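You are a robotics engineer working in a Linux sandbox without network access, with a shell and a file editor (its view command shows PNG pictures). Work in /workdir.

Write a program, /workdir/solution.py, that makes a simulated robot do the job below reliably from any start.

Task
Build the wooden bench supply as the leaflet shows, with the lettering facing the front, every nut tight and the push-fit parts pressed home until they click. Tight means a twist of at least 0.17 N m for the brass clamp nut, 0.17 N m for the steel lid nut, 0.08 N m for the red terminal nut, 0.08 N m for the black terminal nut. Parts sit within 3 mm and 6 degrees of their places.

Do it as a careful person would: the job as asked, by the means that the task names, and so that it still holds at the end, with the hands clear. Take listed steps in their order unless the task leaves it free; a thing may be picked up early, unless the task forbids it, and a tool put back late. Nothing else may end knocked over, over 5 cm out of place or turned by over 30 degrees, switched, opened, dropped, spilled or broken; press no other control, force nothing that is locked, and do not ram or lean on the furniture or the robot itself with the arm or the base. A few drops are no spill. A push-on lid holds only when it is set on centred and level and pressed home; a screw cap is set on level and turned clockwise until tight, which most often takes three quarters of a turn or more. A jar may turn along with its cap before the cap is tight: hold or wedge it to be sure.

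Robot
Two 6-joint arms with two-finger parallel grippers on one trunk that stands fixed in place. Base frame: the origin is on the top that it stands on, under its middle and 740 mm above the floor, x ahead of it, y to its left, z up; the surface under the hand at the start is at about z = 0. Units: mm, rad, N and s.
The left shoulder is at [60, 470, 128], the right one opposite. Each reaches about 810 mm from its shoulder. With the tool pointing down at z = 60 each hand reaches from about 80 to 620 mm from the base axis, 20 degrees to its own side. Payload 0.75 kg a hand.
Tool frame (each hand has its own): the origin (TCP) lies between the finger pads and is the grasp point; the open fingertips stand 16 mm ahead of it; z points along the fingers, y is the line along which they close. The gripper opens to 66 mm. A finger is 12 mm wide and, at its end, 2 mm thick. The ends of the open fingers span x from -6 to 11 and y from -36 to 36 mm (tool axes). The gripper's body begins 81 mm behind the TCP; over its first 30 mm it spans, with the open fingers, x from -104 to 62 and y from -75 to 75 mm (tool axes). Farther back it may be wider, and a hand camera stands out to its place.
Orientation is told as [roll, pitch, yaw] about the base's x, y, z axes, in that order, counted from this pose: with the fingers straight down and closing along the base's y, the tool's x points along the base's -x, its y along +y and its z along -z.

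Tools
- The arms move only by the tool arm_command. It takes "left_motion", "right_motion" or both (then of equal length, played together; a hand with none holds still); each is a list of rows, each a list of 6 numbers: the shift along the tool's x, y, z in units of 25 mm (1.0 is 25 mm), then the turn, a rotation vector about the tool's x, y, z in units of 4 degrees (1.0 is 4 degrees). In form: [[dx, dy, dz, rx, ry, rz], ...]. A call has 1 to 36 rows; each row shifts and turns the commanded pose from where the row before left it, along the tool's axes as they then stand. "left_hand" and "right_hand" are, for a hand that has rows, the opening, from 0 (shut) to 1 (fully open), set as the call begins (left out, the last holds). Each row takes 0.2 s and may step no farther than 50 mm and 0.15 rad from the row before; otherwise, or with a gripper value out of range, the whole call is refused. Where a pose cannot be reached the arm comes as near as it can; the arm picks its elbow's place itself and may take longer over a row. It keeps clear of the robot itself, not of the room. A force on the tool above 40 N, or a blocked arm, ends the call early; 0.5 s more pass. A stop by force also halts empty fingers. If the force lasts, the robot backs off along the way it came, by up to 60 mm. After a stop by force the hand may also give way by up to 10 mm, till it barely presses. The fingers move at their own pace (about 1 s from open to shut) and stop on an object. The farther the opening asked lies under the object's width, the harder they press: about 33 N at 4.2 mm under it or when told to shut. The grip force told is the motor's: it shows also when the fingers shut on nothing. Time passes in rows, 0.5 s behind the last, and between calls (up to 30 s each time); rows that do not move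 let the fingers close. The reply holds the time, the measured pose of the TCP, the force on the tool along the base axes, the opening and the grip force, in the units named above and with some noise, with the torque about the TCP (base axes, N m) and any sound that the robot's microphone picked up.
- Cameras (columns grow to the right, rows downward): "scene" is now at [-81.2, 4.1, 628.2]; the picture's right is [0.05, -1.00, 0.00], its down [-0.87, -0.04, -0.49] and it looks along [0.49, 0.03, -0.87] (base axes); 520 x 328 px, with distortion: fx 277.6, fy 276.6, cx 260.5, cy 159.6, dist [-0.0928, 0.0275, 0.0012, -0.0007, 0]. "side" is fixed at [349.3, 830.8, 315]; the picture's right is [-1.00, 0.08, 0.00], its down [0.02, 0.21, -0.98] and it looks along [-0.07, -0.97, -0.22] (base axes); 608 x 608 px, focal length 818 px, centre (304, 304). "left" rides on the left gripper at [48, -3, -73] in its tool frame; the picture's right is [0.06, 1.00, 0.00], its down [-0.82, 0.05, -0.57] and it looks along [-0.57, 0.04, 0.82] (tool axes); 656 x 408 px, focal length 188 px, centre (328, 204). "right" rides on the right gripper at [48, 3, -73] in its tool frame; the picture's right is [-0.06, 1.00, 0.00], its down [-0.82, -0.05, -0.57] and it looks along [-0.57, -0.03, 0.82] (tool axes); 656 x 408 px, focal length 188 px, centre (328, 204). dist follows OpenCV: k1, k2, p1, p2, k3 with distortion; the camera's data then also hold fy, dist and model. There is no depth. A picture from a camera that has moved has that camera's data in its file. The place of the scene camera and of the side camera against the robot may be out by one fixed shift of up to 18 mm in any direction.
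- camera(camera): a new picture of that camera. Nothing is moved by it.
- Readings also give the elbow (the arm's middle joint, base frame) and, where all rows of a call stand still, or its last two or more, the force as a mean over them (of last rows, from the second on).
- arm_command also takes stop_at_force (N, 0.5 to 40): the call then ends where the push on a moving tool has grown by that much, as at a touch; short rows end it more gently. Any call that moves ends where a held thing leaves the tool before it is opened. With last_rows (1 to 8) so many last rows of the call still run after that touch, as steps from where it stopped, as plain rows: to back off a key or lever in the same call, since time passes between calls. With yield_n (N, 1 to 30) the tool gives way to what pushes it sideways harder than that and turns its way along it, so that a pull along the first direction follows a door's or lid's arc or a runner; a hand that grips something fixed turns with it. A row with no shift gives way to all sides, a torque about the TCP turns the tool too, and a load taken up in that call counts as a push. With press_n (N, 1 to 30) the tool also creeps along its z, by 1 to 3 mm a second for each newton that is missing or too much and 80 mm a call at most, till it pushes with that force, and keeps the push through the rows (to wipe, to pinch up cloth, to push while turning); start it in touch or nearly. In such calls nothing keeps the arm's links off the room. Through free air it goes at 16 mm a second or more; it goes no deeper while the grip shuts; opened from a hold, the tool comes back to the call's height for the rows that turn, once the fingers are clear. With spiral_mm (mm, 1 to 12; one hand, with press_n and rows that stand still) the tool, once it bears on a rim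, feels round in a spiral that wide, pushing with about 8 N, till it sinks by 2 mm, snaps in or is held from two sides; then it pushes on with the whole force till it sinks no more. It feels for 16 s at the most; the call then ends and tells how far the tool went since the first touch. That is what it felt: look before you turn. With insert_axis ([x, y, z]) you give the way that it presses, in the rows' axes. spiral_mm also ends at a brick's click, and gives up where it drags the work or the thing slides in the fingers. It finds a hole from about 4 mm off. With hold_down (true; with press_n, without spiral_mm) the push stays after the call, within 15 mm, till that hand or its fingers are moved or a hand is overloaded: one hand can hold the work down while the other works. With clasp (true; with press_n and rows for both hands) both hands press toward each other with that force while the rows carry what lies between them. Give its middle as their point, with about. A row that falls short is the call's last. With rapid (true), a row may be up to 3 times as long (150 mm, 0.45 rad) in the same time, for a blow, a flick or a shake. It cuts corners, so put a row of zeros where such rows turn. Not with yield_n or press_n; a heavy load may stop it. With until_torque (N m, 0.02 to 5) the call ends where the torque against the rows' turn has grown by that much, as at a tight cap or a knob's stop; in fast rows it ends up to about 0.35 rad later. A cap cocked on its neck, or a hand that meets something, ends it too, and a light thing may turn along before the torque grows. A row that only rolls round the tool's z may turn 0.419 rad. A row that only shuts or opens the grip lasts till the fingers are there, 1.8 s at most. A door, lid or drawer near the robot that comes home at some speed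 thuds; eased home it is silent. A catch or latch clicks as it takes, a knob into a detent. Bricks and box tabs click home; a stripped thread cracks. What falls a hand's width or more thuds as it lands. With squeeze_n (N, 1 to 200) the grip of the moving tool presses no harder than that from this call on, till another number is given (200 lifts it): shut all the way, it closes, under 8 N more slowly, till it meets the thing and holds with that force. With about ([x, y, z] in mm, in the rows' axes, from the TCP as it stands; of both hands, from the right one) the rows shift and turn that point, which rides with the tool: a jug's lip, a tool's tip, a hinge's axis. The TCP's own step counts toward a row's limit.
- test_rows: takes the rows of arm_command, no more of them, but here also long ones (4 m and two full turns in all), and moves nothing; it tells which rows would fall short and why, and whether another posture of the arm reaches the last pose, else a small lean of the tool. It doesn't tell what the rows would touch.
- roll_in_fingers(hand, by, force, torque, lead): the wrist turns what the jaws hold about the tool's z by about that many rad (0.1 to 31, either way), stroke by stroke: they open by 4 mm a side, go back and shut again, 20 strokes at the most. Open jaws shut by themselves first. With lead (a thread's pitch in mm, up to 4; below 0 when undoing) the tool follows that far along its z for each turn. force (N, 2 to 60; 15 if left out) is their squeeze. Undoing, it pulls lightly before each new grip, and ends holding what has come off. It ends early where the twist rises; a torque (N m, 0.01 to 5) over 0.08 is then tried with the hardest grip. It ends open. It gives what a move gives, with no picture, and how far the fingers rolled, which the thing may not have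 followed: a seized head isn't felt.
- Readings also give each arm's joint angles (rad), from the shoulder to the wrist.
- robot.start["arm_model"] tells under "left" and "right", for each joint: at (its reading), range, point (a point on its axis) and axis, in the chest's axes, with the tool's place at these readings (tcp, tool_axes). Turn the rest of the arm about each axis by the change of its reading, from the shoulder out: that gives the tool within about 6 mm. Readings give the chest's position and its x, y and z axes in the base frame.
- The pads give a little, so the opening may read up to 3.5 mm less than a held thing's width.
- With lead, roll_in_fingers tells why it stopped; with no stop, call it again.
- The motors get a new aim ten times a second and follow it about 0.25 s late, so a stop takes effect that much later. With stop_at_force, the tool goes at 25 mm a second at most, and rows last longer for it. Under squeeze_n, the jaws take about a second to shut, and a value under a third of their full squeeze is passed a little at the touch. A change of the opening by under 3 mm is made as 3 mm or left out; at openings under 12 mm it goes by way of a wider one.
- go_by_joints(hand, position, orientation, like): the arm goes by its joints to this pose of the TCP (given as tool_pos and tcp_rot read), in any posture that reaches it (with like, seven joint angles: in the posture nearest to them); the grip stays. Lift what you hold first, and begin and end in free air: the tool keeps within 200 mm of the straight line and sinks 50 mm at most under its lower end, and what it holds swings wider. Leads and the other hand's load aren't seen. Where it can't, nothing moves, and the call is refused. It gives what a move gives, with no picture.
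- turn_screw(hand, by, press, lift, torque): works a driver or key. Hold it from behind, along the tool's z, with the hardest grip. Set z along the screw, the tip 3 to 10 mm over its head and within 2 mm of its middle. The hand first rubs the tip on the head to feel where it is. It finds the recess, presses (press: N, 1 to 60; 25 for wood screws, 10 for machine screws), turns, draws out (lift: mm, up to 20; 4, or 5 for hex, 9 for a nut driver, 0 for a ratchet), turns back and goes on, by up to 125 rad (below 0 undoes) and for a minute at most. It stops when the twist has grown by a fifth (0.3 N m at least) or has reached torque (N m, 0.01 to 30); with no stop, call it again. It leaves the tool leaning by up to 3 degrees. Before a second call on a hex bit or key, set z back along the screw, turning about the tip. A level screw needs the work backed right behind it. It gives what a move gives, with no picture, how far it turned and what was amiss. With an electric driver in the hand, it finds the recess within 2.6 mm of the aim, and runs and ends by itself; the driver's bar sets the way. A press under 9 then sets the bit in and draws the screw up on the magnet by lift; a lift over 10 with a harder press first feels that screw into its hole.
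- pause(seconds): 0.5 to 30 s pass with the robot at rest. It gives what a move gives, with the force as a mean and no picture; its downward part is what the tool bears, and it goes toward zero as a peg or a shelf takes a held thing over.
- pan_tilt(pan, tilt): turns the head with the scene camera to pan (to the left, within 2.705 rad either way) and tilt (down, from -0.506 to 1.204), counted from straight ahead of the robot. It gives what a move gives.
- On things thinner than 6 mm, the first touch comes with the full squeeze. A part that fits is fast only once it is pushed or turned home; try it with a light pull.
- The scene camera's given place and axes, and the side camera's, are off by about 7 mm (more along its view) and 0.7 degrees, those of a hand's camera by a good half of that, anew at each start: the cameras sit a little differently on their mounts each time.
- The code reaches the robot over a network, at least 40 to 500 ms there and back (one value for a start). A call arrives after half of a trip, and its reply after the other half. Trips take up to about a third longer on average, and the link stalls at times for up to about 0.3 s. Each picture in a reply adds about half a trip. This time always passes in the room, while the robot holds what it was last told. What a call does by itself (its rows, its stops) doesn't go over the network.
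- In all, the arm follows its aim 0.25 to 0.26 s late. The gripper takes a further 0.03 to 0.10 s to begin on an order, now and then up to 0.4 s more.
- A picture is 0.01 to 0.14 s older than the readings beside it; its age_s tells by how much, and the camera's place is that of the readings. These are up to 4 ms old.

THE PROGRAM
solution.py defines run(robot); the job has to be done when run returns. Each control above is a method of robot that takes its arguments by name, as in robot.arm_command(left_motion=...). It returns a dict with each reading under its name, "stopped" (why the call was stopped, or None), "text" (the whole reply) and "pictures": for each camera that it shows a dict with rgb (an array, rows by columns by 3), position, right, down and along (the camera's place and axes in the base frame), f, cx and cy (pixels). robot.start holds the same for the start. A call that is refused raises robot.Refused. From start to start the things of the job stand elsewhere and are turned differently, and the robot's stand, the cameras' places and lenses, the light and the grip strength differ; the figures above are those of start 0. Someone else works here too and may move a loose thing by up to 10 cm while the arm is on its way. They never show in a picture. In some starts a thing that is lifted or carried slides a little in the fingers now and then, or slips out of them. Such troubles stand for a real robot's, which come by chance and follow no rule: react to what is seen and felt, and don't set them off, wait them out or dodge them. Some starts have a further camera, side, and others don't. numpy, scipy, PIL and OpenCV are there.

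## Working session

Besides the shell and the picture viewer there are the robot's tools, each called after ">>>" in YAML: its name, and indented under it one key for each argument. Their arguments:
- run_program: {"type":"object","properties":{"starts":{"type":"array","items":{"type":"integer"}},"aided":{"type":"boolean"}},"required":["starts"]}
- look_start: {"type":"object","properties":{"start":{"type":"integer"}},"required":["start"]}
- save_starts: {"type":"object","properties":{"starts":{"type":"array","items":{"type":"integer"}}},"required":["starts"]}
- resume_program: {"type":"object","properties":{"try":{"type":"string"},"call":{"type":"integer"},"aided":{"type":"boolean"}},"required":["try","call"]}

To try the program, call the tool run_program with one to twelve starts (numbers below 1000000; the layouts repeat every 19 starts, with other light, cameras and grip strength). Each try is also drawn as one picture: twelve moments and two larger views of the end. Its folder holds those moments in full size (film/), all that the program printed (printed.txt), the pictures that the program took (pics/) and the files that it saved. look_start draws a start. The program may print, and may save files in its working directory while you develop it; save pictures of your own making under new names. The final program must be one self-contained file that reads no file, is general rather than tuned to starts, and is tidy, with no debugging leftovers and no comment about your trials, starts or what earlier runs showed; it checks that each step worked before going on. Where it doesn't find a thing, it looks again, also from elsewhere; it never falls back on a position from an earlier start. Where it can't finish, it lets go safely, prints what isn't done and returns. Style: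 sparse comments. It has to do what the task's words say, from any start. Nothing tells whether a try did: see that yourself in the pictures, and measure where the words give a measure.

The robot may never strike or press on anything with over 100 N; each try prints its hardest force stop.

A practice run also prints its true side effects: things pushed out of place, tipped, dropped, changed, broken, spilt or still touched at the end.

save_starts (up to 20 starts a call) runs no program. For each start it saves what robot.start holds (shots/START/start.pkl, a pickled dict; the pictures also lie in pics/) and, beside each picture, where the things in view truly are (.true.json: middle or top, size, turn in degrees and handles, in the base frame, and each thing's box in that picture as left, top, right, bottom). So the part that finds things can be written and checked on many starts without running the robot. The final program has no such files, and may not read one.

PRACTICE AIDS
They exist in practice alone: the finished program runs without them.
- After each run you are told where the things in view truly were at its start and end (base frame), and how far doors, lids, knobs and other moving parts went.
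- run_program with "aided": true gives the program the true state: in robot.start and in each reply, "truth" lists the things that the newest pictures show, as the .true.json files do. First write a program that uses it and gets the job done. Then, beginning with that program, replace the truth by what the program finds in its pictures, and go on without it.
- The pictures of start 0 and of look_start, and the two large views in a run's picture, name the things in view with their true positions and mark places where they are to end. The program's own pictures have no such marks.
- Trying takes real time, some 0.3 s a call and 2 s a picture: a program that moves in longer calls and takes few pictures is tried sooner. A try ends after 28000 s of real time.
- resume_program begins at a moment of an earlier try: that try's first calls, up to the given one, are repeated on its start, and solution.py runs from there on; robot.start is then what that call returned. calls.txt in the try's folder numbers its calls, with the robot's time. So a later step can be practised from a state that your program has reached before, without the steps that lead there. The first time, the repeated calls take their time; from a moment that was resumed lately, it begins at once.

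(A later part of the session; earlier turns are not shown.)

```bash
cd /workdir && cat src/a_base.py src/b_kin.py src/c_shape.py src/d_view.py
```

```text
"""Builds the wooden bench supply with two arms, guided by the hand cameras."""
import contextlib
import copy
import functools
import itertools

import cv2
import numpy as np
from scipy.optimize import least_squares
from scipy.spatial.transform import Rotation

DEG = np.pi / 180
X, Y, Z = np.eye(3)
DOWN = np.diag([-1.0, 1.0, -1.0])
norm = np.linalg.norm


def unit(v):
    return np.asarray(v, float) / max(norm(v), 1e-9)


def rot(v):
    return cv2.Rodrigues(np.asarray(v, float))[0]


def rotvec(R):
    return Rotation.from_matrix(R[:3, :3]).as_rotvec()


def frame(p=(0, 0, 0), R=None):
    T = np.eye(4)
    T[:3, 3] = p
    if R is not None:
        T[:3, :3] = R[:3, :3]
    return T


def spin(axis, degrees):
    return frame(R=rot(np.asarray(axis, float) * degrees * DEG))


def shift(x=0.0, y=0.0, z=0.0):
    return frame((x, y, z))


def inv(T):
    return frame(-T[:3, :3].T @ T[:3, 3], T[:3, :3].T)


def apply(T, points):
    return np.asarray(points, float) @ T[:3, :3].T + T[:3, 3]


def nudge(T, d):
    """Shifts and turns a pose about its own origin, in the outer frame's axes."""
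    return frame(T[:3, 3] + d[:3], rot(d[3:]) @ T[:3, :3])


def gap6(A, B):
    """The nudge that takes pose A to pose B."""
    return np.r_[B[:3, 3] - A[:3, 3], rotvec(B[:3, :3] @ A[:3, :3].T)]


def raised(T, mm):
    return shift(z=mm) @ T


def wrap(a, period=360.0):
    return (a + period / 2) % period - period / 2


def heading(v):
    return np.arctan2(v[1], v[0]) / DEG


def tilt_of(v, axis=Z):
    return np.arccos(np.clip(unit(v) @ unit(axis), -1, 1)) / DEG


def lean(a, b):
    """The least rotation that takes direction a to direction b."""
    return rot(unit(np.cross(a, b)) * tilt_of(a, b) * DEG)
# ---------------------------------------------------------------- arm geometry

SIDE = {'left': -1, 'right': 1}
UPPER, CRANK, FORE, HAND = 305.94, 0.1974, 300.0, 199.8
JOINT_LOW = np.array([-3.05, -1.81, 0.035, -3.05, -1.83, -3.05])
JOINT_HIGH = np.array([3.05, 1.22, 3.10, 3.05, 2.199, 3.05])
OVERSTRETCHED, STRETCHED, FOLDED = 0.43, 0.6, 2.7
ELBOW_OUT = {'left': 150.0, 'right': 25.0}


def shoulder(hand):
    return np.array([60.0, -470.0 * SIDE[hand], 128.0])


def links(hand, q):
    """The frames behind each of the six joints; the last one is the tool's."""
    s = SIDE[hand]
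    waist = frame(shoulder(hand), rot(Z * s * q[0]))
    upper = waist @ frame(R=rot(Y * q[1]))
    elbow = upper @ frame(UPPER * np.array([np.sin(CRANK), 0, np.cos(CRANK)]), rot(Y * q[2]))
    fore = elbow @ frame(Z * FORE, rot(Z * s * q[3]))
    wrist = fore @ frame(R=rot(Y * q[4]))
    return waist, upper, elbow, fore, wrist, wrist @ frame(Z * HAND, rot(Z * s * q[5]))


def forward(hand, q):
    return links(hand, q)[-1]


def joints(hand, T):
    """Joint angles of the elbow-up posture for a tool pose, or None beyond the arm's length."""
    s = SIDE[hand]
    w = T[:3, 3] - HAND * T[:3, 2] - shoulder(hand)
    d = norm(w)
    if not 60 < d < UPPER + FORE - 0.5:
        return None
    turn = np.arctan2(w[1], w[0])
    upper = np.arctan2(np.hypot(w[0], w[1]), w[2]) - np.arccos((UPPER ** 2 + d ** 2 - FORE ** 2) / (2 * UPPER * d))
    fore = upper + np.arccos((d ** 2 - UPPER ** 2 - FORE ** 2) / (2 * UPPER * FORE))
    W = (rot(Z * turn) @ rot(Y * fore)).T @ T[:3, :3]
    return np.array([s * turn, upper - CRANK, fore - upper + CRANK, s * np.arctan2(W[1, 2], W[0, 2]),
                     np.arccos(np.clip(W[2, 2], -1, 1)), s * np.arctan2(W[2, 1], -W[2, 0])])


def elbow_room(hand, q):
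    """How much farther the elbow may swing out, toward a wall beside the table."""
    return ELBOW_OUT[hand] + UPPER * np.sin(q[1] + CRANK) * np.sin(q[0])


def post_room(hand, T):
    """How much closer the forearm may come to the camera post."""
    start = shoulder(hand)[:2]
    span = T[:2, 3] - HAND * T[:2, 2] - start
    return norm(start + span * np.clip(-(start @ span) / (span @ span), 0, 1)) - 55


def slack(hand, T, stretched=STRETCHED):
    """How far a tool pose is from the arm's limits, in rad; below 0 it is out of reach."""
    q = joints(hand, T)
    if q is None:
        return -1.0
    return min((q - JOINT_LOW).min(), (JOINT_HIGH - q).min(), q[2] - stretched, FOLDED - q[2], q[4] - 0.25, 1.7 - abs(q[3]),
               elbow_room(hand, q) / 100, post_room(hand, T) / 300)


def jacobian(hand, q):
    """How each joint shifts and turns the tool."""
    frames = links(hand, q)
    axes = np.array([T[:3, k] for T, k in zip(frames, (2, 1, 1, 2, 1, 2))])
    axes[[0, 3, 5]] *= SIDE[hand]
    return np.c_[np.cross(axes, frames[-1][:3, 3] - np.array([T[:3, 3] for T in frames])), axes].T


def tool(p, yaw=0.0, pitch=0.0, roll=0.0):
    """A tool pose counted from fingers down, with the camera on the side away from the yaw."""
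    return frame(p, rot(Z * yaw * DEG) @ rot(Y * pitch * DEG) @ rot(X * roll * DEG) @ DOWN)


def within_reach(hand, T, stretched=STRETCHED):
    """Leans the tool outward or inward about its point until the arm can hold it there."""
    out = unit(np.cross(T[:3, 3] - shoulder(hand), Z))
    for degrees in sorted(range(-58, 60, 2), key=abs):
        leaned = frame(T[:3, 3], rot(out * degrees * DEG) @ T[:3, :3])
        q = joints(hand, leaned)
        if q is not None and q[2] > stretched and q[4] < JOINT_HIGH[4] - 0.03 and elbow_room(hand, q) > 0:
            return leaned
    return T
# ---------------------------------------------------------------- solid shapes

FILM = 0.004


class Solid:
    """A convex prism between two matching outlines; a decal is one of no thickness."""

    def __init__(self, low, high, colour, smooth=False, decal=False, weight=1.0):
        self.low, self.high = np.array(low, float), np.array(high, float)
        self.colour, self.smooth, self.decal, self.weight = colour, smooth, decal, weight

    def moved(self, T):
        return Solid(apply(T, self.low), apply(T, self.high), self.colour, self.smooth, self.decal, self.weight)


def prism(outline, z0, z1, colour, top=None, **kind):
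    top = outline if top is None else top
    return Solid(np.c_[outline, np.full(len(outline), z0)], np.c_[top, np.full(len(top), z1)], colour, **kind)


def rectangle(x0, x1, y0, y1):
    return [(x0, y0), (x1, y0), (x1, y1), (x0, y1)]


def circle(x, y, r, n=20):
    a = np.arange(n) * 2 * np.pi / n
    return np.c_[np.cos(a), np.sin(a)] * r * (1 + 3.3 / n ** 2) + (x, y)


def box(x0, x1, y0, y1, z0, z1, colour, **kind):
    return prism(rectangle(x0, x1, y0, y1), z0, z1, colour, **kind)


def rod(x, y, r, z0, z1, colour, top=None, n=20, **kind):
    return prism(circle(x, y, r, n), z0, z1, colour, circle(x, y, top or r, n), smooth=True, **kind)


def decal(outline, z, colour, layer=1, **kind):
    return prism(outline, z - FILM, z + layer * FILM, colour, decal=True, **kind)


class Shape:
    """A union of solids that rays can be cast at. A matt one shows no edges within one colour."""

    def __init__(self, solids, matt=False):
        self.solids, self.matt = solids, matt
        planes, edges, self.first = [], [], []
        for s in solids:
            n, k = len(s.low), len(planes)
            middle = (s.low.mean(0) + s.high.mean(0)) / 2
            up = np.cross(s.high - s.high.mean(0), np.roll(s.high, -1, 0) - s.high.mean(0)).sum(0)
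            sides = np.cross(np.roll(s.high, -1, 0) - s.low, s.high - np.roll(s.low, -1, 0))
            down = np.cross(s.low - s.low.mean(0), np.roll(s.low, -1, 0) - s.low.mean(0)).sum(0)
            for normal, point in zip([*sides, down, up], [*s.low, s.low[0], s.high[0]]):
                normal = unit(normal) * np.sign(normal @ (point - middle))
                planes.append([*normal, normal @ point, s.colour])
            self.first.append(k)
            for i in range(n):
                j = (i + 1) % n
                edges.append([*s.high[i], *s.high[j], k + (n + 1 if s.decal else i), k + n + 1, 0, s.weight])
                if not s.decal:
                    edges.append([*s.low[i], *s.low[j], k + i, k + n, 0, s.weight])
                    edges.append([*s.low[j], *s.high[j], k + i, k + j, s.smooth, s.weight])
        planes, edges = np.array(planes), np.array(edges)
        self.wire = edges[edges[:, 8] == 0, :6].reshape(-1, 2, 3)
        edges = edges[edges[:, 9] > 0]
        self.normal, self.offset, self.colour = planes[:, :3], planes[:, 3], planes[:, 4].astype(int)
        self.ends = edges[:, :6].reshape(-1, 2, 3)
        self.faces, self.smooth, self.edge_weight = edges[:, 6:8].astype(int), edges[:, 8] > 0, edges[:, 9]
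        self.last = self.first[1:] + [len(planes)]
        corners = [np.r_[s.low, s.high] for s in solids]
        self.corners = np.vstack(corners)
        self.middles = np.array([(c.min(0) + c.max(0)) / 2 for c in corners])
        self.radii = np.array([norm(c - m, axis=1).max() for c, m in zip(corners, self.middles)])
        self.middle = (self.corners.min(0) + self.corners.max(0)) / 2
        self.radius = norm(self.corners - self.middle, axis=1).max()

    def cast(self, origin, rays):
        """For each ray, how many ray lengths away the first face lies, and which face it is."""
        depth, face = np.full(len(rays), np.inf), np.full(len(rays), -1)
        to = self.middles - origin
        along = to @ (rays / norm(rays, axis=1)[:, None]).T
        near = ((to ** 2).sum(1) - self.radii ** 2)[:, None] < along ** 2
        room = self.offset - self.normal @ origin
        for k in np.flatnonzero(near.any(1)):
            i, a, b = np.flatnonzero(near[k]), self.first[k], self.last[k]
            slope = self.normal[a:b] @ rays[i].T + 1e-12
            t = room[a:b, None] / slope
            entry = np.where(slope < 0, t, -np.inf)
            enter = entry.max(0)
            hit = (enter < np.where(slope > 0, t, np.inf).min(0)) & (enter > 0) & (enter < depth[i])
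            depth[i[hit]], face[i[hit]] = enter[hit], a + entry[:, hit].argmax(0)
        return depth, face

    def distance(self, points, reach=25.0):
        """Each point's distance from the shape, up to reach; below 0 inside it."""
        out = np.full(len(points), reach)
        close = np.flatnonzero(norm(points - self.middle, axis=1) < self.radius + reach)
        near = norm(points[close] - self.middles[:, None], axis=2) < self.radii[:, None] + reach
        for k in np.flatnonzero(near.any(1)):
            i, a, b = close[near[k]], self.first[k], self.last[k]
            out[i] = np.minimum(out[i], (points[i] @ self.normal[a:b].T - self.offset[a:b]).max(1))
        return out

    @functools.lru_cache(None)
    def skin(self, spacing):
        """Points along the shape's edges."""
        points = np.vstack([np.linspace(a, b, int(norm(b - a) / spacing) + 2) for a, b in self.wire])
        return points[np.unique(np.rint(points / spacing * 1.5), axis=0, return_index=True)[1]]
# ---------------------------------------------------------------- pictures and pose fitting

class View:
    """A picture with its pinhole camera; pose takes camera axes to the world."""

    def __init__(self, picture, gains=(1, 1, 1)):
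        rgb = np.ascontiguousarray(picture['rgb'])
        self.f, self.centre = float(picture['f']), np.array([picture['cx'], picture['cy']], float) - 0.5
        if np.any(picture.get('dist', 0)):
            K = np.array([[self.f, 0, self.centre[0]], [0, picture.get('fy', self.f), self.centre[1]], [0, 0, 1]])
            square = K.copy()
            square[1, 1] = self.f
            rgb = cv2.undistort(rgb, K, np.array(picture['dist'], float), None, square)
        self.rgb = rgb
        self.balance(gains)
        u, _, vt = np.linalg.svd(np.c_[picture['right'], picture['down'], picture['along']])
        self.pose = frame(picture['position'], u @ vt)
        self.size = np.array(rgb.shape[1::-1])
        self.blind = np.zeros(rgb.shape[:2], np.uint8)

    def balance(self, gains):
        """Scales the channels, but leaves white what is burnt out."""
        levels = np.arange(256)
        curves = [np.clip(np.maximum(levels * gain, 255 - 4 * (255 - levels)), 0, 255) for gain in gains]
        self.rgb = cv2.LUT(self.rgb, np.dstack(curves).round().astype(np.uint8))

    def pixels(self, points):
        """Pixels of points given in camera axes."""
        return points[..., :2] / np.maximum(points[..., 2:], 1e-3) * self.f + self.centre

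    def project(self, points):
        return self.pixels(apply(inv(self.pose), points))

    def rays(self, uv):
        uv = np.asarray(uv, float)
        return np.concatenate([(uv - self.centre) / self.f, np.ones_like(uv[..., :1])], -1)

    def sample(self, uv):
        grid = np.float32(uv).reshape(len(uv), -1, 2)
        out = cv2.remap(self.rgb, grid, None, cv2.INTER_LINEAR, borderMode=cv2.BORDER_REPLICATE)
        return np.float32(out).reshape(*uv.shape[:-1], 3)

    def hide(self, things):
        coarse = np.mgrid[2:self.size[1]:4, 2:self.size[0]:4][::-1]
        hit = cast_all(self, things, coarse.reshape(2, -1).T)[3].reshape(coarse.shape[1:]) >= 0
        hit = cv2.dilate(hit.astype(np.uint8), np.ones((3, 3)))
        self.blind = cv2.resize(hit, self.blind.shape[::-1], interpolation=cv2.INTER_NEAREST)

    def sees(self, uv):
        inside = np.all((uv > 1) & (uv < self.size - 2), -1)
        ij = np.clip(np.rint(uv), 0, self.size - 1).astype(int)
        return inside & (self.blind[ij[..., 1], ij[..., 0]] == 0)


@functools.lru_cache(None)
def colour_table():
    """For each material and colour, 0..1: how near the colour is to the material's range of looks."""
    seen = (np.mgrid[:64, :64, :64].reshape(3, -1).T * 4 + 1.5).astype(np.float32)
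    table = []
    for looks, spread in LOOKS:
        least = np.inf
        for a, b in zip(looks, looks[1:]):
            off = seen - a - np.clip((seen - a) @ (b - a) / ((b - a) @ (b - a)), 0, 1)[:, None] * (b - a)
            least = np.minimum(least, off.var(1) * 3 + 0.6 * off.mean(1) ** 2)
        table.append(1 / (1 + (least / (spread * (9 + 0.065 * norm(seen, axis=1))) ** 2) ** 2))
    return np.float32(table)


def likeness(seen, material):
    return colour_table()[material, (seen / 4).astype(int) @ (64 * 64, 64, 1)]


def cast_all(view, things, uv):
    """Depth, colour, normal and index of the nearest of some (shape, pose) at each pixel."""
    n = len(uv)
    depth, colour, normal, which = np.full(n, np.inf), np.full(n, -1), np.zeros((n, 3)), np.full(n, -1)
    rays = view.rays(uv)
    for k, (shape, T) in enumerate(things):
        C = inv(T) @ view.pose
        d, face = shape.cast(C[:3, 3], rays @ C[:3, :3].T)
        hit = d < depth
        depth[hit], which[hit] = d[hit], k
        colour[hit], normal[hit] = shape.colour[face[hit]], shape.normal[face[hit]] @ T[:3, :3].T
    return depth, colour, normal, which


class Outline:
    """Points along those edges of a shape that a view should show, with the colours beside them."""

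    def __init__(self, view, shape, T, others=(), spacing=2.5):
        self.view, self.strict = view, 0.8 * shape.matt
        C = inv(view.pose) @ T
        facing = (shape.normal @ inv(C)[:3, 3] > shape.offset)[shape.faces]
        ends = apply(C, shape.ends)
        edge = np.flatnonzero(np.where(shape.smooth, facing.sum(1) == 1, facing.any(1)) & (ends[..., 2].max(1) > 15))
        length = norm(ends[edge, 1] - ends[edge, 0], axis=1) * view.f / np.maximum(ends[edge, :, 2].mean(1), 50)
        reach = np.cumsum(length)
        at = np.arange(spacing / 2, reach[-1] if len(reach) else 0, spacing)
        k = np.searchsorted(reach, at)
        self.edge, self.part = edge[k], (1 - (reach[k] - at) / length[k])[:, None]
        self.points = self.on(shape)
        q = apply(C, self.points)
        uv = view.pixels(q)
        tangent = view.pixels(q + 1e-3 * (ends[self.edge, 1] - ends[self.edge, 0])) - uv
        self.across = tangent[:, ::-1] * (1, -1) / (norm(tangent, axis=1)[:, None] + 1e-12)
        keep = view.sees(uv) & (q[:, 2] > 15)
        self.select(keep)
        uv, z = uv[keep], q[keep, 2]
        sides = cast_all(view, [(shape, T), *others], np.r_[uv - 0.06 * self.across, uv + 0.06 * self.across])
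        depth, colour, normal, which = (v.reshape(2, len(uv), *v.shape[1:]) for v in sides)
        flush = (normal[0] * normal[1]).sum(1) > 0.8
        same = colour[0] == colour[1]
        joined = depth.max(0) < z + 1.0
        self.colours, self.known = colour.T, np.isfinite(depth).T
        self.weight = shape.edge_weight[self.edge] * np.where(same & self.known.all(1), 0.6, 1.0)
        hidden = same & self.known.all(1) if shape.matt else flush & same & joined
        self.select((depth.min(0) > z - 0.8) & (which == 0).any(0) & ~hidden)

    def on(self, shape):
        return shape.ends[self.edge, 0] * (1 - self.part) + shape.ends[self.edge, 1] * self.part

    def select(self, keep):
        for name, value in list(vars(self).items()):
            if isinstance(value, np.ndarray):
                setattr(self, name, value[keep])

    def scan(self, T, span):
        """How much each place across each edge, within span pixels, looks like that edge."""
        view = self.view
        self.uv = view.project(apply(T, self.points))
        s = np.arange(-2 * span - 4, 2 * span + 5) / 2
        line = self.uv[:, None] + s[:, None] * self.across[:, None]
        along = (self.across[:, ::-1] * (1, -1))[:, None]
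        seen = (view.sample(line - along) + view.sample(line) + view.sample(line + along)) / 3
        step = norm(seen[:, 4:-2] - seen[:, 2:-4], axis=2)
        before, after = seen[:, :-6], seen[:, 6:]
        fits = 1.0
        for k, (own, other) in enumerate(((before, after), (after, before))):
            colour, known = self.colours[:, k, None], self.known[:, k, None]
            fits = fits * np.where(known, 0.15 + 0.85 * likeness(own, colour), 1.0)
            crossed = known & (self.colours[:, :1] != self.colours[:, 1:])
            fits = fits * np.where(crossed, 1 - 0.4 * np.clip(likeness(other, colour) - likeness(own, colour), 0, 1), 1)
            fits = fits * np.where(crossed, 1 - self.strict * likeness(other, colour), 1)
        a, b, c = step[:, :-2], step[:, 1:-1], step[:, 2:]
        peak = (b >= a) & (b > c) & view.sees(line[:, 4:-4])
        self.offsets = s[4:-4] + 0.25 * (a - c) / np.minimum(a - 2 * b + c, -1e-6) * peak
        b = b / (seen[:, 4:-4].mean(2) + 25)
        self.match = peak * fits[:, 1:-1] * b ** 2 / (b ** 2 + 0.09 ** 2) * (0.6 + 0.4 * b / ((b * peak).max(1)[:, None] + 1e-6))

    def pull(self, T, sigma):
        """Each point's distance to its likeliest edge, a weight, and the distance's change with the pose."""
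        view = self.view
        world = apply(T, self.points)
        q = apply(inv(view.pose), world)
        moved = ((view.pixels(q) - self.uv) * self.across).sum(1)
        off = self.offsets - moved[:, None]
        vote = self.match * np.exp(-0.5 * (off / sigma) ** 2)
        total = vote.sum(1)
        slope = np.c_[self.across, -(self.across * q[:, :2]).sum(1) / q[:, 2]] * (view.f / q[:, 2:])
        slope = slope @ view.pose[:3, :3].T
        self.support = vote.max(1)
        return (vote * off).sum(1) / (total + 1e-9), self.weight * total / (total + 0.15), \
            np.c_[slope, np.cross(world - T[:3, 3], slope)]


def belief(mm, degrees, axes=np.eye(3), lever=(0, 0, 0)):
    """A pose's precision matrix, from the spreads along and about some axes of a point that lies a lever away."""
    A = np.kron(np.eye(2), axes[:3, :3])
    A[3:, :3] = np.cross(np.eye(3), lever) @ axes[:3, :3]
    return A @ np.diag(1 / np.r_[np.broadcast_to(mm, 3), np.broadcast_to(degrees, 3) * DEG] ** 2.0) @ A.T


class Fit:
    """The pose at which a shape's edges best match one or more views."""

    def __init__(self, shape, views, guess, prior, others=(), spans=(6, 3, 2), anchor=None, spacing=2.5):
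        anchor = guess if anchor is None else anchor
        T, self.precision, self.score, self.count = guess, prior, 0.0, 0
        for span in spans:
            outlines = [Outline(v, shape, T, others, spacing) for v in views]
            self.outlines = outlines = [o for o in outlines if len(o.points) > 3]
            if not outlines:
                break
            for o in outlines:
                o.scan(T, span)
            for sigma in np.geomspace(0.5 * span, max(0.2 * span, 0.5), 6):
                off, weight, J = (np.concatenate(v) for v in zip(*(o.pull(T, sigma) for o in outlines)))
                weight = weight / (1.0 + 0.3 * sigma ** 2)
                self.precision = J.T @ (J * weight[:, None]) + prior
                T = nudge(T, np.linalg.solve(self.precision, J.T @ (off * weight) + prior @ gap6(T, anchor)))
        for o in self.outlines:
            o.pull(T, 0.7)
            self.count += o.weight.sum()
            self.score += o.support @ o.weight
        self.score /= max(self.count, 10)
        self.pose = T
```

```bash
cd /workdir && cat src/e_models.py src/f_find.py src/i_kit.py
```

```text
# ---------------------------------------------------------------- the kit, in mm and rgb

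LOOKS = []


def material(*looks, spread=1.0):
    """A material by its colours from shade to glare; a single colour stands for a matt one."""
    looks = np.float32(looks)
    LOOKS.append((looks if len(looks) > 1 else looks * np.float32([[0.45], [1], [1.45]]), spread))
    return len(LOOKS) - 1


MAT_COLOUR = (120, 150, 130)
MAT, PINE = material(MAT_COLOUR, spread=0.5), material((182, 136, 90))
FOAM, CREAM = material((70, 71, 76), spread=0.65), material((190, 180, 152))
WOOD = material((24, 15, 9), (55, 34, 21), (150, 103, 70), (232, 144, 100), (165, 128, 108), (76, 62, 46))
BLACK = material((14, 15, 14), (48, 48, 49), (86, 86, 86), spread=0.8)
WHITE = material((78, 80, 78), (205, 202, 197), (255, 255, 255), spread=0.7)
STEEL = material((90, 102, 97), (58, 70, 65), (60, 61, 65), (112, 112, 118), (191, 190, 197), (255, 255, 255), spread=0.65)
BRASS = material((62, 58, 24), (165, 128, 55), (218, 172, 75), (255, 222, 105), (255, 255, 160), (255, 255, 255), (208, 216, 150),
                 (180, 168, 85))
COPPER = material((50, 30, 11), (111, 62, 32), (165, 93, 50), (238, 156, 96))
RED = material((65, 20, 17), (185, 50, 45), (250, 66, 60), (250, 105, 98))
BLUE = material((18, 35, 66), (38, 66, 124), (59, 101, 196), (95, 132, 235))
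NAVY = material((18, 23, 40), (38, 43, 70), (52, 57, 96), (95, 102, 135))
GREEN = material((12, 34, 22), (22, 66, 42), (44, 116, 77), (82, 152, 112), (130, 195, 158), (54, 88, 66), (20, 36, 26))
HOLE = material((14, 9, 5), (45, 38, 26), (100, 88, 72))
DISPLAY = material((38, 20, 22), (70, 42, 43), (130, 68, 66))
SIDES = (-1, 1)
UPRIGHT, ON_SIDE, UPSIDE_DOWN = np.eye(4), spin(X, 90), spin(X, 180)


@functools.lru_cache(None)
def fingers(gap):
    knee = rectangle(-18.0, 17.2, 4.7, 23.2)
    one = [prism(knee, -29, 16.5, BLACK, rectangle(-1.3, 8.9, 0, 0.9)),
           prism(rectangle(-27.2, 17, 7.3, 27), -54, -29, BLACK, knee),
           rod(15.5, -51.5, 13, -27.5, -6, BLACK, weight=0).moved(spin(X, 90)),
           box(-21, 20.5, 6, 27, -79, -54, BLACK, weight=0)]
    one = [s.moved(shift(y=gap / 2)) for s in one]
    return Shape(one + [s.moved(np.diag([1.0, -1, 1, 1])) for s in one], matt=True)


@functools.lru_cache(None)
def gripper_body():
    s = [box(x, x + 11, -78, 78, -105, -79, BLACK) for x in range(-22, 22, 11)]
    s += [box(x, x + 14, -21, 21, -100, -72, BLACK) for x in range(22, 64, 14)]
    s += [box(x, x + 11, -35, 35, -140, -100, BLACK) for x in range(-110, 22, 11)]
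    return Shape(s + [box(-25, 25, -30, 30, -215, -140, BLACK)])


def post(x, y, r, z0, z1, colour=STEEL, tip=1.0):
    return [rod(x, y, r, z0, z1 - 3 * tip, colour, n=12), rod(x, y, r, z1 - 3 * tip, z1, colour, top=r - tip, n=12)]


def case_solids():
    s = [box(-75, 75, -85, 85, 4, 12, WOOD), box(-60, 60, -70, 70, 0, 4, BLACK, weight=0), rod(0, 42, 27, 12, 13, BLACK, n=32),
         rod(0, 42, 7, 13, 30, WHITE), rod(0, 42, 2.6, 30, 57, STEEL, n=12)]
    for k in SIDES:
        s += [box(70 * k, 75 * k, -85, 85, 12, 72, WOOD), box(66 * k, 70 * k, -77.2, 77.2, 12, 72, WOOD),
              rod(54 * k, 62, 3.6, 12, 70.5, BRASS, n=12), *post(54 * k, 62, 2.5, 70.5, 92.3)]
        s += [box(66 * k, 70 * k, 80.8 * j, 85 * j, 12, 72, WOOD) for j in SIDES]
        s += [rod(46 * k, y, 3.5, 12, 21, WHITE, n=12) for y in (-24, -48)] + [rod(46 * k, 12 * k - 36, 1.6, 21, 27, STEEL, n=8, weight=0)]
    return s


def lid_solids():
    s, x = [], -75
    for x0, x1, half in ((-58.1, -13.2, 13.1), (-2.1, 18.15, 6.1), (37.2, 50.5, 9.5)):
        s += [box(x, x0, -85, 85, -6, 0, WOOD), box(x0, x1, -85, -12 - half, -6, 0, WOOD), box(x0, x1, half - 12, 85, -6, 0, WOOD)]
        x = x1
    s += [box(x, 75, -85, 85, -6, 0, WOOD), box(-29.5, 29.5, 28.75, 40.25, 17.7, 27.7, PINE)]
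    for k in SIDES:
        s += [decal(circle(54 * k, 62, 2.7, 12), 0, HOLE), box(20.4 * k, 29.5 * k, 29.5, 39.5, 0, 17.7, PINE)]
    for x, colour in ((-48, RED), (-8, BLACK)):
        s += [rod(x, -58, 8.7, 0, 4, colour), rod(x, -58, 2.3, 4, 14.3, BRASS, n=12)]
    return s + [rod(44, -58, 5, 0, 2, STEEL, n=12), rod(44, -58, 2.5, 2, 13.8, STEEL, n=12)]


def board_solids():
    a = np.linspace(-36, 36, 5) * DEG
    s = [box(-52, 52, -21, 21, -1.6, 0, GREEN), box(-4.8, 4.8, -18.7, -3.3, 0, 14, BLUE), box(-4.7, 4.7, 5.3, 16.8, 0, 4.9, BLACK),
         decal(np.r_[[(-22, 0)], np.c_[-22 - 15.3 * np.cos(a), 15.3 * np.sin(a)]], 0, WHITE)]
    s += [decal(circle(46 * k, 12 * k, 2.1, 10), 0, HOLE, weight=0.5) for k in SIDES]
    return s + [decal(circle(x, 0, 1, 8), 0, HOLE, 2, weight=0.5) for x in (-27, -17, 11, 37)]


def sink_solids():
    s = [box(-16, 16, -4, 0, 0, 30, STEEL), box(-5, 5, -8.5, -4, 3, 17, BLACK, weight=0.3)]
    s += [box(7.6 * k - 0.8, 7.6 * k + 0.8, 0, 8.7, 0, 30, STEEL) for k in range(-2, 3)]
    return s + [rod(13 * k, 0, 0.8, -5, 0, STEEL, n=8) for k in SIDES]


def capacitor_solids():
    s = [rod(0, 0, 11, 0, 30, NAVY, n=24), decal(circle(0, 0, 8.6), 30, STEEL), box(-11.1, -10, -3, 3, 3.5, 29.5, WHITE)]
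    return s + [rod(5 * k, 0, 0.8, -5, 0, STEEL, n=8) for k in SIDES]


def plug_solids(cap, body, colour):
    """A part that clicks into the lid; cap and body are half width, half depth and height."""
    (a, b, high), (c, d, low) = cap, body
    return [box(-a, a, -b, b, 0, high, colour), box(-c, c, -d, d, 1.2 - low, 0, BLACK),
            prism(rectangle(1.2 - c, c - 1.2, 1.2 - d, d - 1.2), -low, 1.2 - low, BLACK, rectangle(-c, c, -d, d))]


def switch_solids():
    rocker = np.array(rectangle(-6, 6, -9, 9))
    return plug_solids((8, 11, 7.8), (6.3, 9.5, 12), RED) + [Solid(np.c_[rocker, [7] * 4], np.c_[rocker, (8.2, 8.2, 12, 12)], RED)]


def voltmeter_solids():
    return plug_solids((24.3, 14.9, 8.7), (22.2, 13, 14), BLACK) + [
        decal(rectangle(-21, 21, -10, 10), 8.7, DISPLAY, weight=0.3), decal(rectangle(-21.1, 21.1, -14.1, -11.05), 8.7, WHITE)]


def nut_solids(r, foot, height, colour):
    return [rod(0, 0, 0.55 * r, 0, foot, colour, weight=0), rod(0, 0, r, foot, height, colour), decal(circle(0, 0, 2.65, 12), height, HOLE)]


def knob_solids():
    return [rod(0, 0, 10.85, 0, 17, WHITE), decal(circle(0, 0, 3, 12), 0, HOLE).moved(UPSIDE_DOWN)]


def transformer_solids():
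    return [rod(0, 0, 25, 0, 3.3, COPPER, top=28.3, n=28), rod(0, 0, 28.3, 3.3, 25.9, COPPER, n=28),
            rod(0, 0, 28.3, 25.9, 30, COPPER, top=24.7, n=28), decal(circle(0, 0, 10.3), 30, HOLE, weight=0.7)]


def disc_solids():
    return [rod(0, 0, 21.6, 0, 2.2, STEEL, n=28), rod(0, 0, 9.6, 2.2, 4, STEEL, weight=0.5), decal(circle(0, 0, 3.1, 12), 4, HOLE)]


def rack_solids():
    s = [box(-57.3, 57.3, -179, 60, 0, 6, PINE), box(-57, 2, -238, -179, 0, 6, PINE), box(-47.7, 47.7, -146.6, -122.7, 6, 16, FOAM),
         rod(-28, -209, 10, 6, 16, PINE, weight=0)]
    for k in SIDES:
        s += [box(27 * k, 36 * k, -76.6, -43, 6, 18, PINE)] + [box(-42.5, 42.5, y + 1.7 * k, y + 9 * k, 6, 22, PINE) for y in (0, 45)]
    return s


def stand_solids():
    """The robot's own camera post and arm bases."""
    mast = Solid(np.c_[circle(0, 0, 24), [110] * 20], np.c_[circle(-170, 0, 24), [620] * 20], BLACK)
    return [mast, rod(0, 0, 50, 0, 45, BLACK), rod(0, 0, 36, 45, 110, BLACK),
            *(rod(60, 470 * k, r, 0, z, BLACK) for k in SIDES for r, z in ((108, 14), (75, 170)))]
# ---------------------------------------------------------------- searching from above

AREA = (-30, 700, -560, 560)


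def square(point, reach):
    return point[0] - reach, point[0] + reach, point[1] - reach, point[1] + reach


class Mosaic:
    """Views blended into one picture of a level plane; rows run along x, columns along y."""

    def __init__(self, views, level, area=AREA, step=2.0):
        self.corner, self.step = np.array([area[0], area[2]], float), step
        x, y = np.mgrid[area[0]:area[1]:step, area[2]:area[3]:step]
        points = np.dstack([x, y, np.full_like(x, level)]).astype(np.float32)
        total, weights = np.zeros_like(points), np.full(x.shape, 1e-12, np.float32)
        for view in views:
            q = (points - view.pose[:3, 3].astype(np.float32)) @ view.pose[:3, :3].astype(np.float32)
            uv = view.pixels(q)
            height = view.pose[2, 3] - level
            weight = (height ** 2 / (q ** 2).sum(-1)) ** 8 * (200 / height) ** 4 * view.sees(uv)
            total += view.sample(uv) * weight[..., None]
            weights += weight
        self.rgb, self.seen = total / weights[..., None], weights > 1e-7
        self.maps = {}

    def like(self, colour):
        if colour not in self.maps:
            self.maps[colour] = np.where(self.seen, likeness(self.rgb, colour), 0.3).astype(np.float32)
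        return self.maps[colour]

    def shows(self, colour):
        """Where a material may be, which is never where the mat is."""
        return (1 - 0.9 * self.like(MAT)) * (0.7 * self.like(colour) + 0.3 * (1 - self.like(PINE)))

    def search(self, shape, rest, yaws, count=3):
        """The best (score, pose) for a shape that lies in the pose rest, shifted and turned."""
        n = int(shape.radius / self.step) + 5
        grid = np.mgrid[-n:n + 1, -n:n + 1].reshape(2, -1).T * self.step
        best, turn = np.full(self.seen.shape, -np.inf, np.float32), np.zeros(self.seen.shape)
        shown = {colour: self.shows(colour) for colour in np.unique(shape.colour)}
        for yaw in yaws:
            T = inv(spin(Z, yaw) @ rest)
            face = shape.cast(apply(T, (0, 0, 3000)), np.c_[grid, np.full(len(grid), -3000)] @ T[:3, :3].T)[1]
            face = face.reshape(2 * n + 1, -1)
            inside = face >= 0
            rim = cv2.dilate(inside.astype(np.uint8), np.ones((7, 7))) > cv2.dilate(inside.astype(np.uint8), np.ones((3, 3)))
            score, total = 0.0, 0.0
            for colour in np.unique(shape.colour[face[inside]]):
                mask = inside & (shape.colour[face] == colour)
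                share = mask.sum() / inside.sum()
                kernel = mask / mask.sum() * share ** 0.5 - rim / rim.sum() * share ** 0.5 * 0.7
                score = score + cv2.filter2D(shown[colour], -1, kernel.astype(np.float32))
                total += share ** 0.5
            turn[score / total > best] = yaw
            best = np.maximum(best, score / total)
        found = []
        for _ in range(count):
            i, j = np.unravel_index(best.argmax(), best.shape)
            found.append((float(best[i, j]), shift(*(self.corner + self.step * np.array([i, j]))) @ spin(Z, turn[i, j]) @ rest))
            cv2.circle(best, (int(j), int(i)), int(max(0.6 * shape.radius, 16) / self.step), -np.inf, -1)
        return found


def white_balance(views):
    """Channel gains that give the mat its usual colour."""
    mosaic = Mosaic(views, 0, step=6.0)
    rgb = mosaic.rgb[mosaic.seen]
    green = (rgb[:, 1] > 1.05 * rgb[:, 0]) & (rgb[:, 1] > 0.97 * rgb[:, 2]) & (rgb.min(1) > 50)
    return np.float32(MAT_COLOUR / np.median(rgb[green], 0) if green.sum() > 50 else (1, 1, 1))


def nearest_views(views, point, radius, count):
    """The closest views that show all around a point."""
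    around = point + radius * np.array([0 * X, X, -X, Y, -Y])
    cost = [norm(v.pose[:3, 3] - point) * (3 - 2 * v.sees(v.project(around)).mean()) if v.sees(v.project(point)) else np.inf
            for v in views]
    return [views[k] for k in np.argsort(cost)[:count] if cost[k] < np.inf]


def colour_match(views, shape, T, others):
    """How much better a shape explains the colours within its outline than their background does, and those around it."""
    inside, around = [np.zeros((0, 2))], []
    for view in views:
        uv = view.project(apply(T, shape.corners))
        low, high = np.clip([uv.min(0), uv.max(0)], 0, view.size)
        step = max(np.sqrt(np.prod(high - low) / 400), 0.5)
        grid = np.stack(np.meshgrid(*(np.arange(a - 3 - 4 * step, b + 3 + 4 * step, step) for a, b in zip(low, high))), -1)
        uv = grid.reshape(-1, 2)
        depth, colour, _, _ = cast_all(view, [(shape, T)], uv)
        beyond, behind, _, _ = cast_all(view, others, uv)
        away = step * cv2.distanceTransform(np.uint8(colour < 0).reshape(grid.shape[:2]), cv2.DIST_L2, 3).ravel()
        seen, visible = view.sample(uv), view.sees(uv)
        background = likeness(seen, np.maximum(behind, MAT))
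        inside.append(np.c_[likeness(seen, colour) - 0.5 * background, colour][visible & (depth < beyond)])
        own = np.max([likeness(seen, c) for c in np.unique(shape.colour)], 0)
        around += list(np.maximum(background, 1 - own)[visible & (away > 1.5) & (away < 3 + 4 * step)])
    gain, colour = np.vstack(inside).T
    if len(gain) < 20 or not around:
        return 0.0, 0.0
    return np.average(gain, weights=np.bincount(colour.astype(int))[colour.astype(int)] ** -0.4), np.mean(around)


def leaflet_solids(mosaic):
    """A wedge that holds the leaning leaflet, from the white sheet at the far side of the mat."""
    white = np.uint8(mosaic.like(WHITE) > np.maximum(mosaic.like(MAT), 0.4))
    white[:int((440 - mosaic.corner[0]) / mosaic.step)] = 0
    white = cv2.morphologyEx(cv2.morphologyEx(white, cv2.MORPH_CLOSE, np.ones((5, 5))), cv2.MORPH_OPEN, np.ones((9, 9)))
    _, label, stats, _ = cv2.connectedComponentsWithStats(white)
    wide = np.flatnonzero(stats[1:, cv2.CC_STAT_WIDTH] * mosaic.step > 200) + 1
    points = np.argwhere(np.isin(label, wide)) * mosaic.step + mosaic.corner
    points = points[np.abs(points[:, 1]) < 480]
    x = points[:, 0].min(initial=720)
    y0, y1 = np.percentile(points[points[:, 0] < x + 30, 1], (0, 100)) if len(points) else (-200, 200)
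    return [prism(rectangle(x, x + 200, y0, y1), 0, 300, WHITE, rectangle(x + 150, x + 200, y0, y1))]


def wall_distance(views):
    """How far to the right the mat ends at the wall."""
    mosaic = Mosaic(views, 0, (240, 520, -800, -540), 4.0)
    ends = np.flatnonzero(np.percentile(mosaic.like(MAT), 80, axis=0) < 0.4)
    return 800 - mosaic.step * ends.max(initial=0)
# ---------------------------------------------------------------- the parts and their places

ROUND = [rot(Z * a * DEG) @ Y for a in range(0, 180, 15)]
ANY_TURN = range(0, 360, 15)
EITHER_WAY = UPRIGHT, ON_SIDE


class Thing:
    """A shape with a pose that rides on a parent: another thing, an arm, or none for the table.

    rests: the ways in which it may lie, the usual one first; racked: where the rack may hold it.
    A pinch is (point, closing axes, width).
    """

    def __init__(self, name, solids, pinches=(), rests=(UPRIGHT,), racked=None, rolls=False):
        self.name, self.shape = name, Shape(solids, matt=name == 'transformer')
        self.pinches, self.rests, self.racked, self.rolls = pinches, [self.grounded(T) for T in rests], racked, rolls
        self.parent, self.local, self.last_seen = None, None, None
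        self.way, self.turns, self.done, self.thin = 'set', (0,), False, False

    @property
    def pose(self):
        return self.local if self.parent is None else self.parent.pose @ self.local

    @pose.setter
    def pose(self, T):
        self.local = T if self.parent is None else inv(self.parent.pose) @ T

    @property
    def middle(self):
        return apply(self.pose, self.shape.middle)

    @property
    def top(self):
        return apply(self.pose, self.shape.corners)[:, 2].max()

    def grounded(self, T):
        """The pose of like tilt in which the thing lies on the table, over the origin."""
        return shift(*-apply(T, self.shape.middle)[:2], -apply(T, self.shape.corners)[:, 2].min()) @ T

    def nearest_rest(self, T):
        """The pose on the table that is most like T."""
        ups = [rest[2, :3] for rest in self.rests] + [T[2, :3] * (1, 1, 0)] * int(self.rolls and abs(T[2, 2]) < 0.7)
        R = lean(T[:3, :3] @ min(ups, key=lambda up: tilt_of(up, T[2, :3])), Z) @ T[:3, :3]
        return shift(*apply(T, self.shape.middle)[:2]) @ self.grounded(frame(R=R))

    def looks_round(self, T):
        return self.turns is ANY_TURN and abs(T[2, 2]) > 0.9

    def attach(self, parent, local=None):
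        self.local = (self.pose if parent is None else inv(parent.pose) @ self.pose) if local is None else local
        self.parent = parent

    def lose(self):
        self.last_seen = self.pose
        self.parent, self.local = None, None


class Part(Thing):
    """A part with its seat on a host.

    way: how it is fixed; entry: how far above the seat it first meets the host; lead: how much deeper it is surely in;
    turns: the turns that fit; drop: how far above the seat it slides on by itself or meets its thread;
    low: pinches that leave its top free for the other hand; spare: pinches that only serve to carry it.
    """

    def __init__(self, name, solids, host, seat, way, entry, lead, pinches, turns=(0,), low=(), spare=(),
                 torque=0.0, drop=0.0, **more):
        super().__init__(name, solids, pinches, **more)
        self.host, self.seat, self.way, self.entry, self.lead = host, shift(*seat), way, entry, lead
        self.turns, self.turn, self.low, self.spare, self.torque, self.drop = turns, 0, low, spare, torque, drop
        self.fast, self.thin, self.inside = False, pinches[0][2] < 4, max(entry - 0.8 * lead, drop + 1.5)

    @property
    def seated(self):
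        return self.host.pose @ self.seat @ spin(Z, self.turn)

    @property
    def height(self):
        return (inv(self.seated) @ self.pose)[2, 3]

    @property
    def lift(self):
        """How far its most raised corner is above its place."""
        return (apply(inv(self.seated) @ self.pose, self.shape.corners) - self.shape.corners)[:, 2].max()

    def misfit(self, T):
        """How far a pose is beside the seat, above it, and turned from it in degrees."""
        D = inv(self.seated) @ T
        turned = 0 if self.turns is ANY_TURN else min(abs(wrap(heading(D[:3, 0]) + self.turn - a)) for a in self.turns)
        return norm(D[:2, 3]), D[2, 3], max(tilt_of(D[:3, 2]), turned)

    @property
    def engaged(self):
        """Whether the part is in the mouth of its seat or deeper."""
        aside, high, turned = self.misfit(self.pose)
        return aside < 4 and -5 < high < self.inside + self.lead / 2 and turned < 12


def round_part(name, solids, host, seat, way, entry, lead, height, rests=(UPRIGHT, ON_SIDE, UPSIDE_DOWN), **more):
    width = 2 * max(norm(s.low[:, :2], axis=1).mean() for s in solids) - 0.2
    return Part(name, solids, host, seat, way, entry, lead, [((0, 0, height), ROUND, width)], ANY_TURN, rests=rests, rolls=True, **more)


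def panel(name, colour, case, y, slot, **more):
    return Part(name, [box(-69.5, 69.5, -1.5, 1.5, 0, 60, colour)], case, (0, y, 12), 'set', 60, 5,
                [((x, 0, 30), [Y], 3) for x in (0, -20, 20)], low=[((x, 0, 48), [Y], 3) for x in (-45, 45)],
                drop=16, rests=(), racked=shift(0, slot, 6), **more)


def kit():
    """The case and its parts, in the leaflet's order."""
    case = Thing('case', case_solids(), [((70.5 * k, y, 62), [X], 9) for y in (0, -30, 25) for k in SIDES])
    board = Part('board', board_solids(), case, (0, -36, 22.6), 'set', 6, 3, [((0, -11, 8), [X], 9.6), ((0, -11, 10), [Y], 15.4)])
    lid = Part('lid', lid_solids(), case, (0, 0, 78), 'set', 20, 5, [((x, 34.5, 22.5), [Y], 11.5) for x in (0, -10, 10)])
    parts = [
        round_part('transformer', transformer_solids(), case, (0, 42, 13), 'set', 44, 5, 20, EITHER_WAY),
        round_part('disc', disc_solids(), case, (0, 42, 43), 'set', 14, 4, 3, drop=3.5, racked=shift(-28, -209, 16)),
        round_part('brass nut', nut_solids(11.65, 4.3, 16, BRASS), case, (0, 42, 47), 'screw', 10, 2, 10.5, torque=0.17, drop=6.5),
        board,
        Part('heat sink', sink_solids(), board, (24, 0, 0), 'push', 5, 1.5, [((0, 2, 23), [X], 32)],
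             low=[((0, 1, 6), [X], 32)], spare=[((0, 3, 15), [Z], 30)], rests=[spin(X, 103), spin(X, -90)]),
        Part('capacitor', capacitor_solids(), board, (-22, 0, 0), 'push', 5, 1.5, [((0, 0, 23), ROUND, 22)],
             low=[((0, 0, 6), ROUND, 22)], rests=[ON_SIDE], rolls=True),
        panel('back panel', BLACK, case, 79, 45, turns=(0, 180)),
        panel('front panel', CREAM, case, -79, 0),
        lid,
        *(round_part('lid nut', nut_solids(10.68, 4, 15, STEEL), lid, (54 * k, 62, 0), 'screw', 14.3, 4, 10,
                     torque=0.17, drop=3) for k in SIDES),
        Part('outlet', plug_solids((11.8, 8, 8), (9.9, 6, 12), BLUE), lid, (8, -12, 0), 'push', 12, 4,
             [((0, 0, 6), [Y], 16), ((0, 0, 6), [X], 23.6)], (0, 180), spare=[((0, 3, -2), [Z], 20)],
             rests=[spin(X, 79), UPRIGHT, UPSIDE_DOWN]),
        Part('voltmeter', voltmeter_solids(), lid, (-35.65, -12, 0), 'push', 14, 4, [((0, 0, 6), [Y], 29.8), ((0, 0, 6), [X], 48.6)],
             rests=[UPRIGHT, spin(X, 82), spin(X, -82), UPSIDE_DOWN]),
        Part('switch', switch_solids(), lid, (43.85, -12, 0), 'push', 12, 4, [((0, 0, 6), [Y], 22), ((0, 0, 6), [X], 16)],
             spare=[((3, 0, -1), [Z], 22)], rests=[spin(Y, -82), UPRIGHT, spin(Y, 82)]),
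        *(round_part(name, nut_solids(8.1, 0.1, 13, colour), lid, (x, -58, 9.3), 'screw', 5.2, 1, 9, EITHER_WAY, torque=0.08, drop=5)
          for name, colour, x in (('red nut', RED, -48), ('black nut', BLACK, -8))),
        round_part('knob', knob_solids(), lid, (44, -58, 2), 'push', 11.5, 2.5, 11)]
    return case, parts
```

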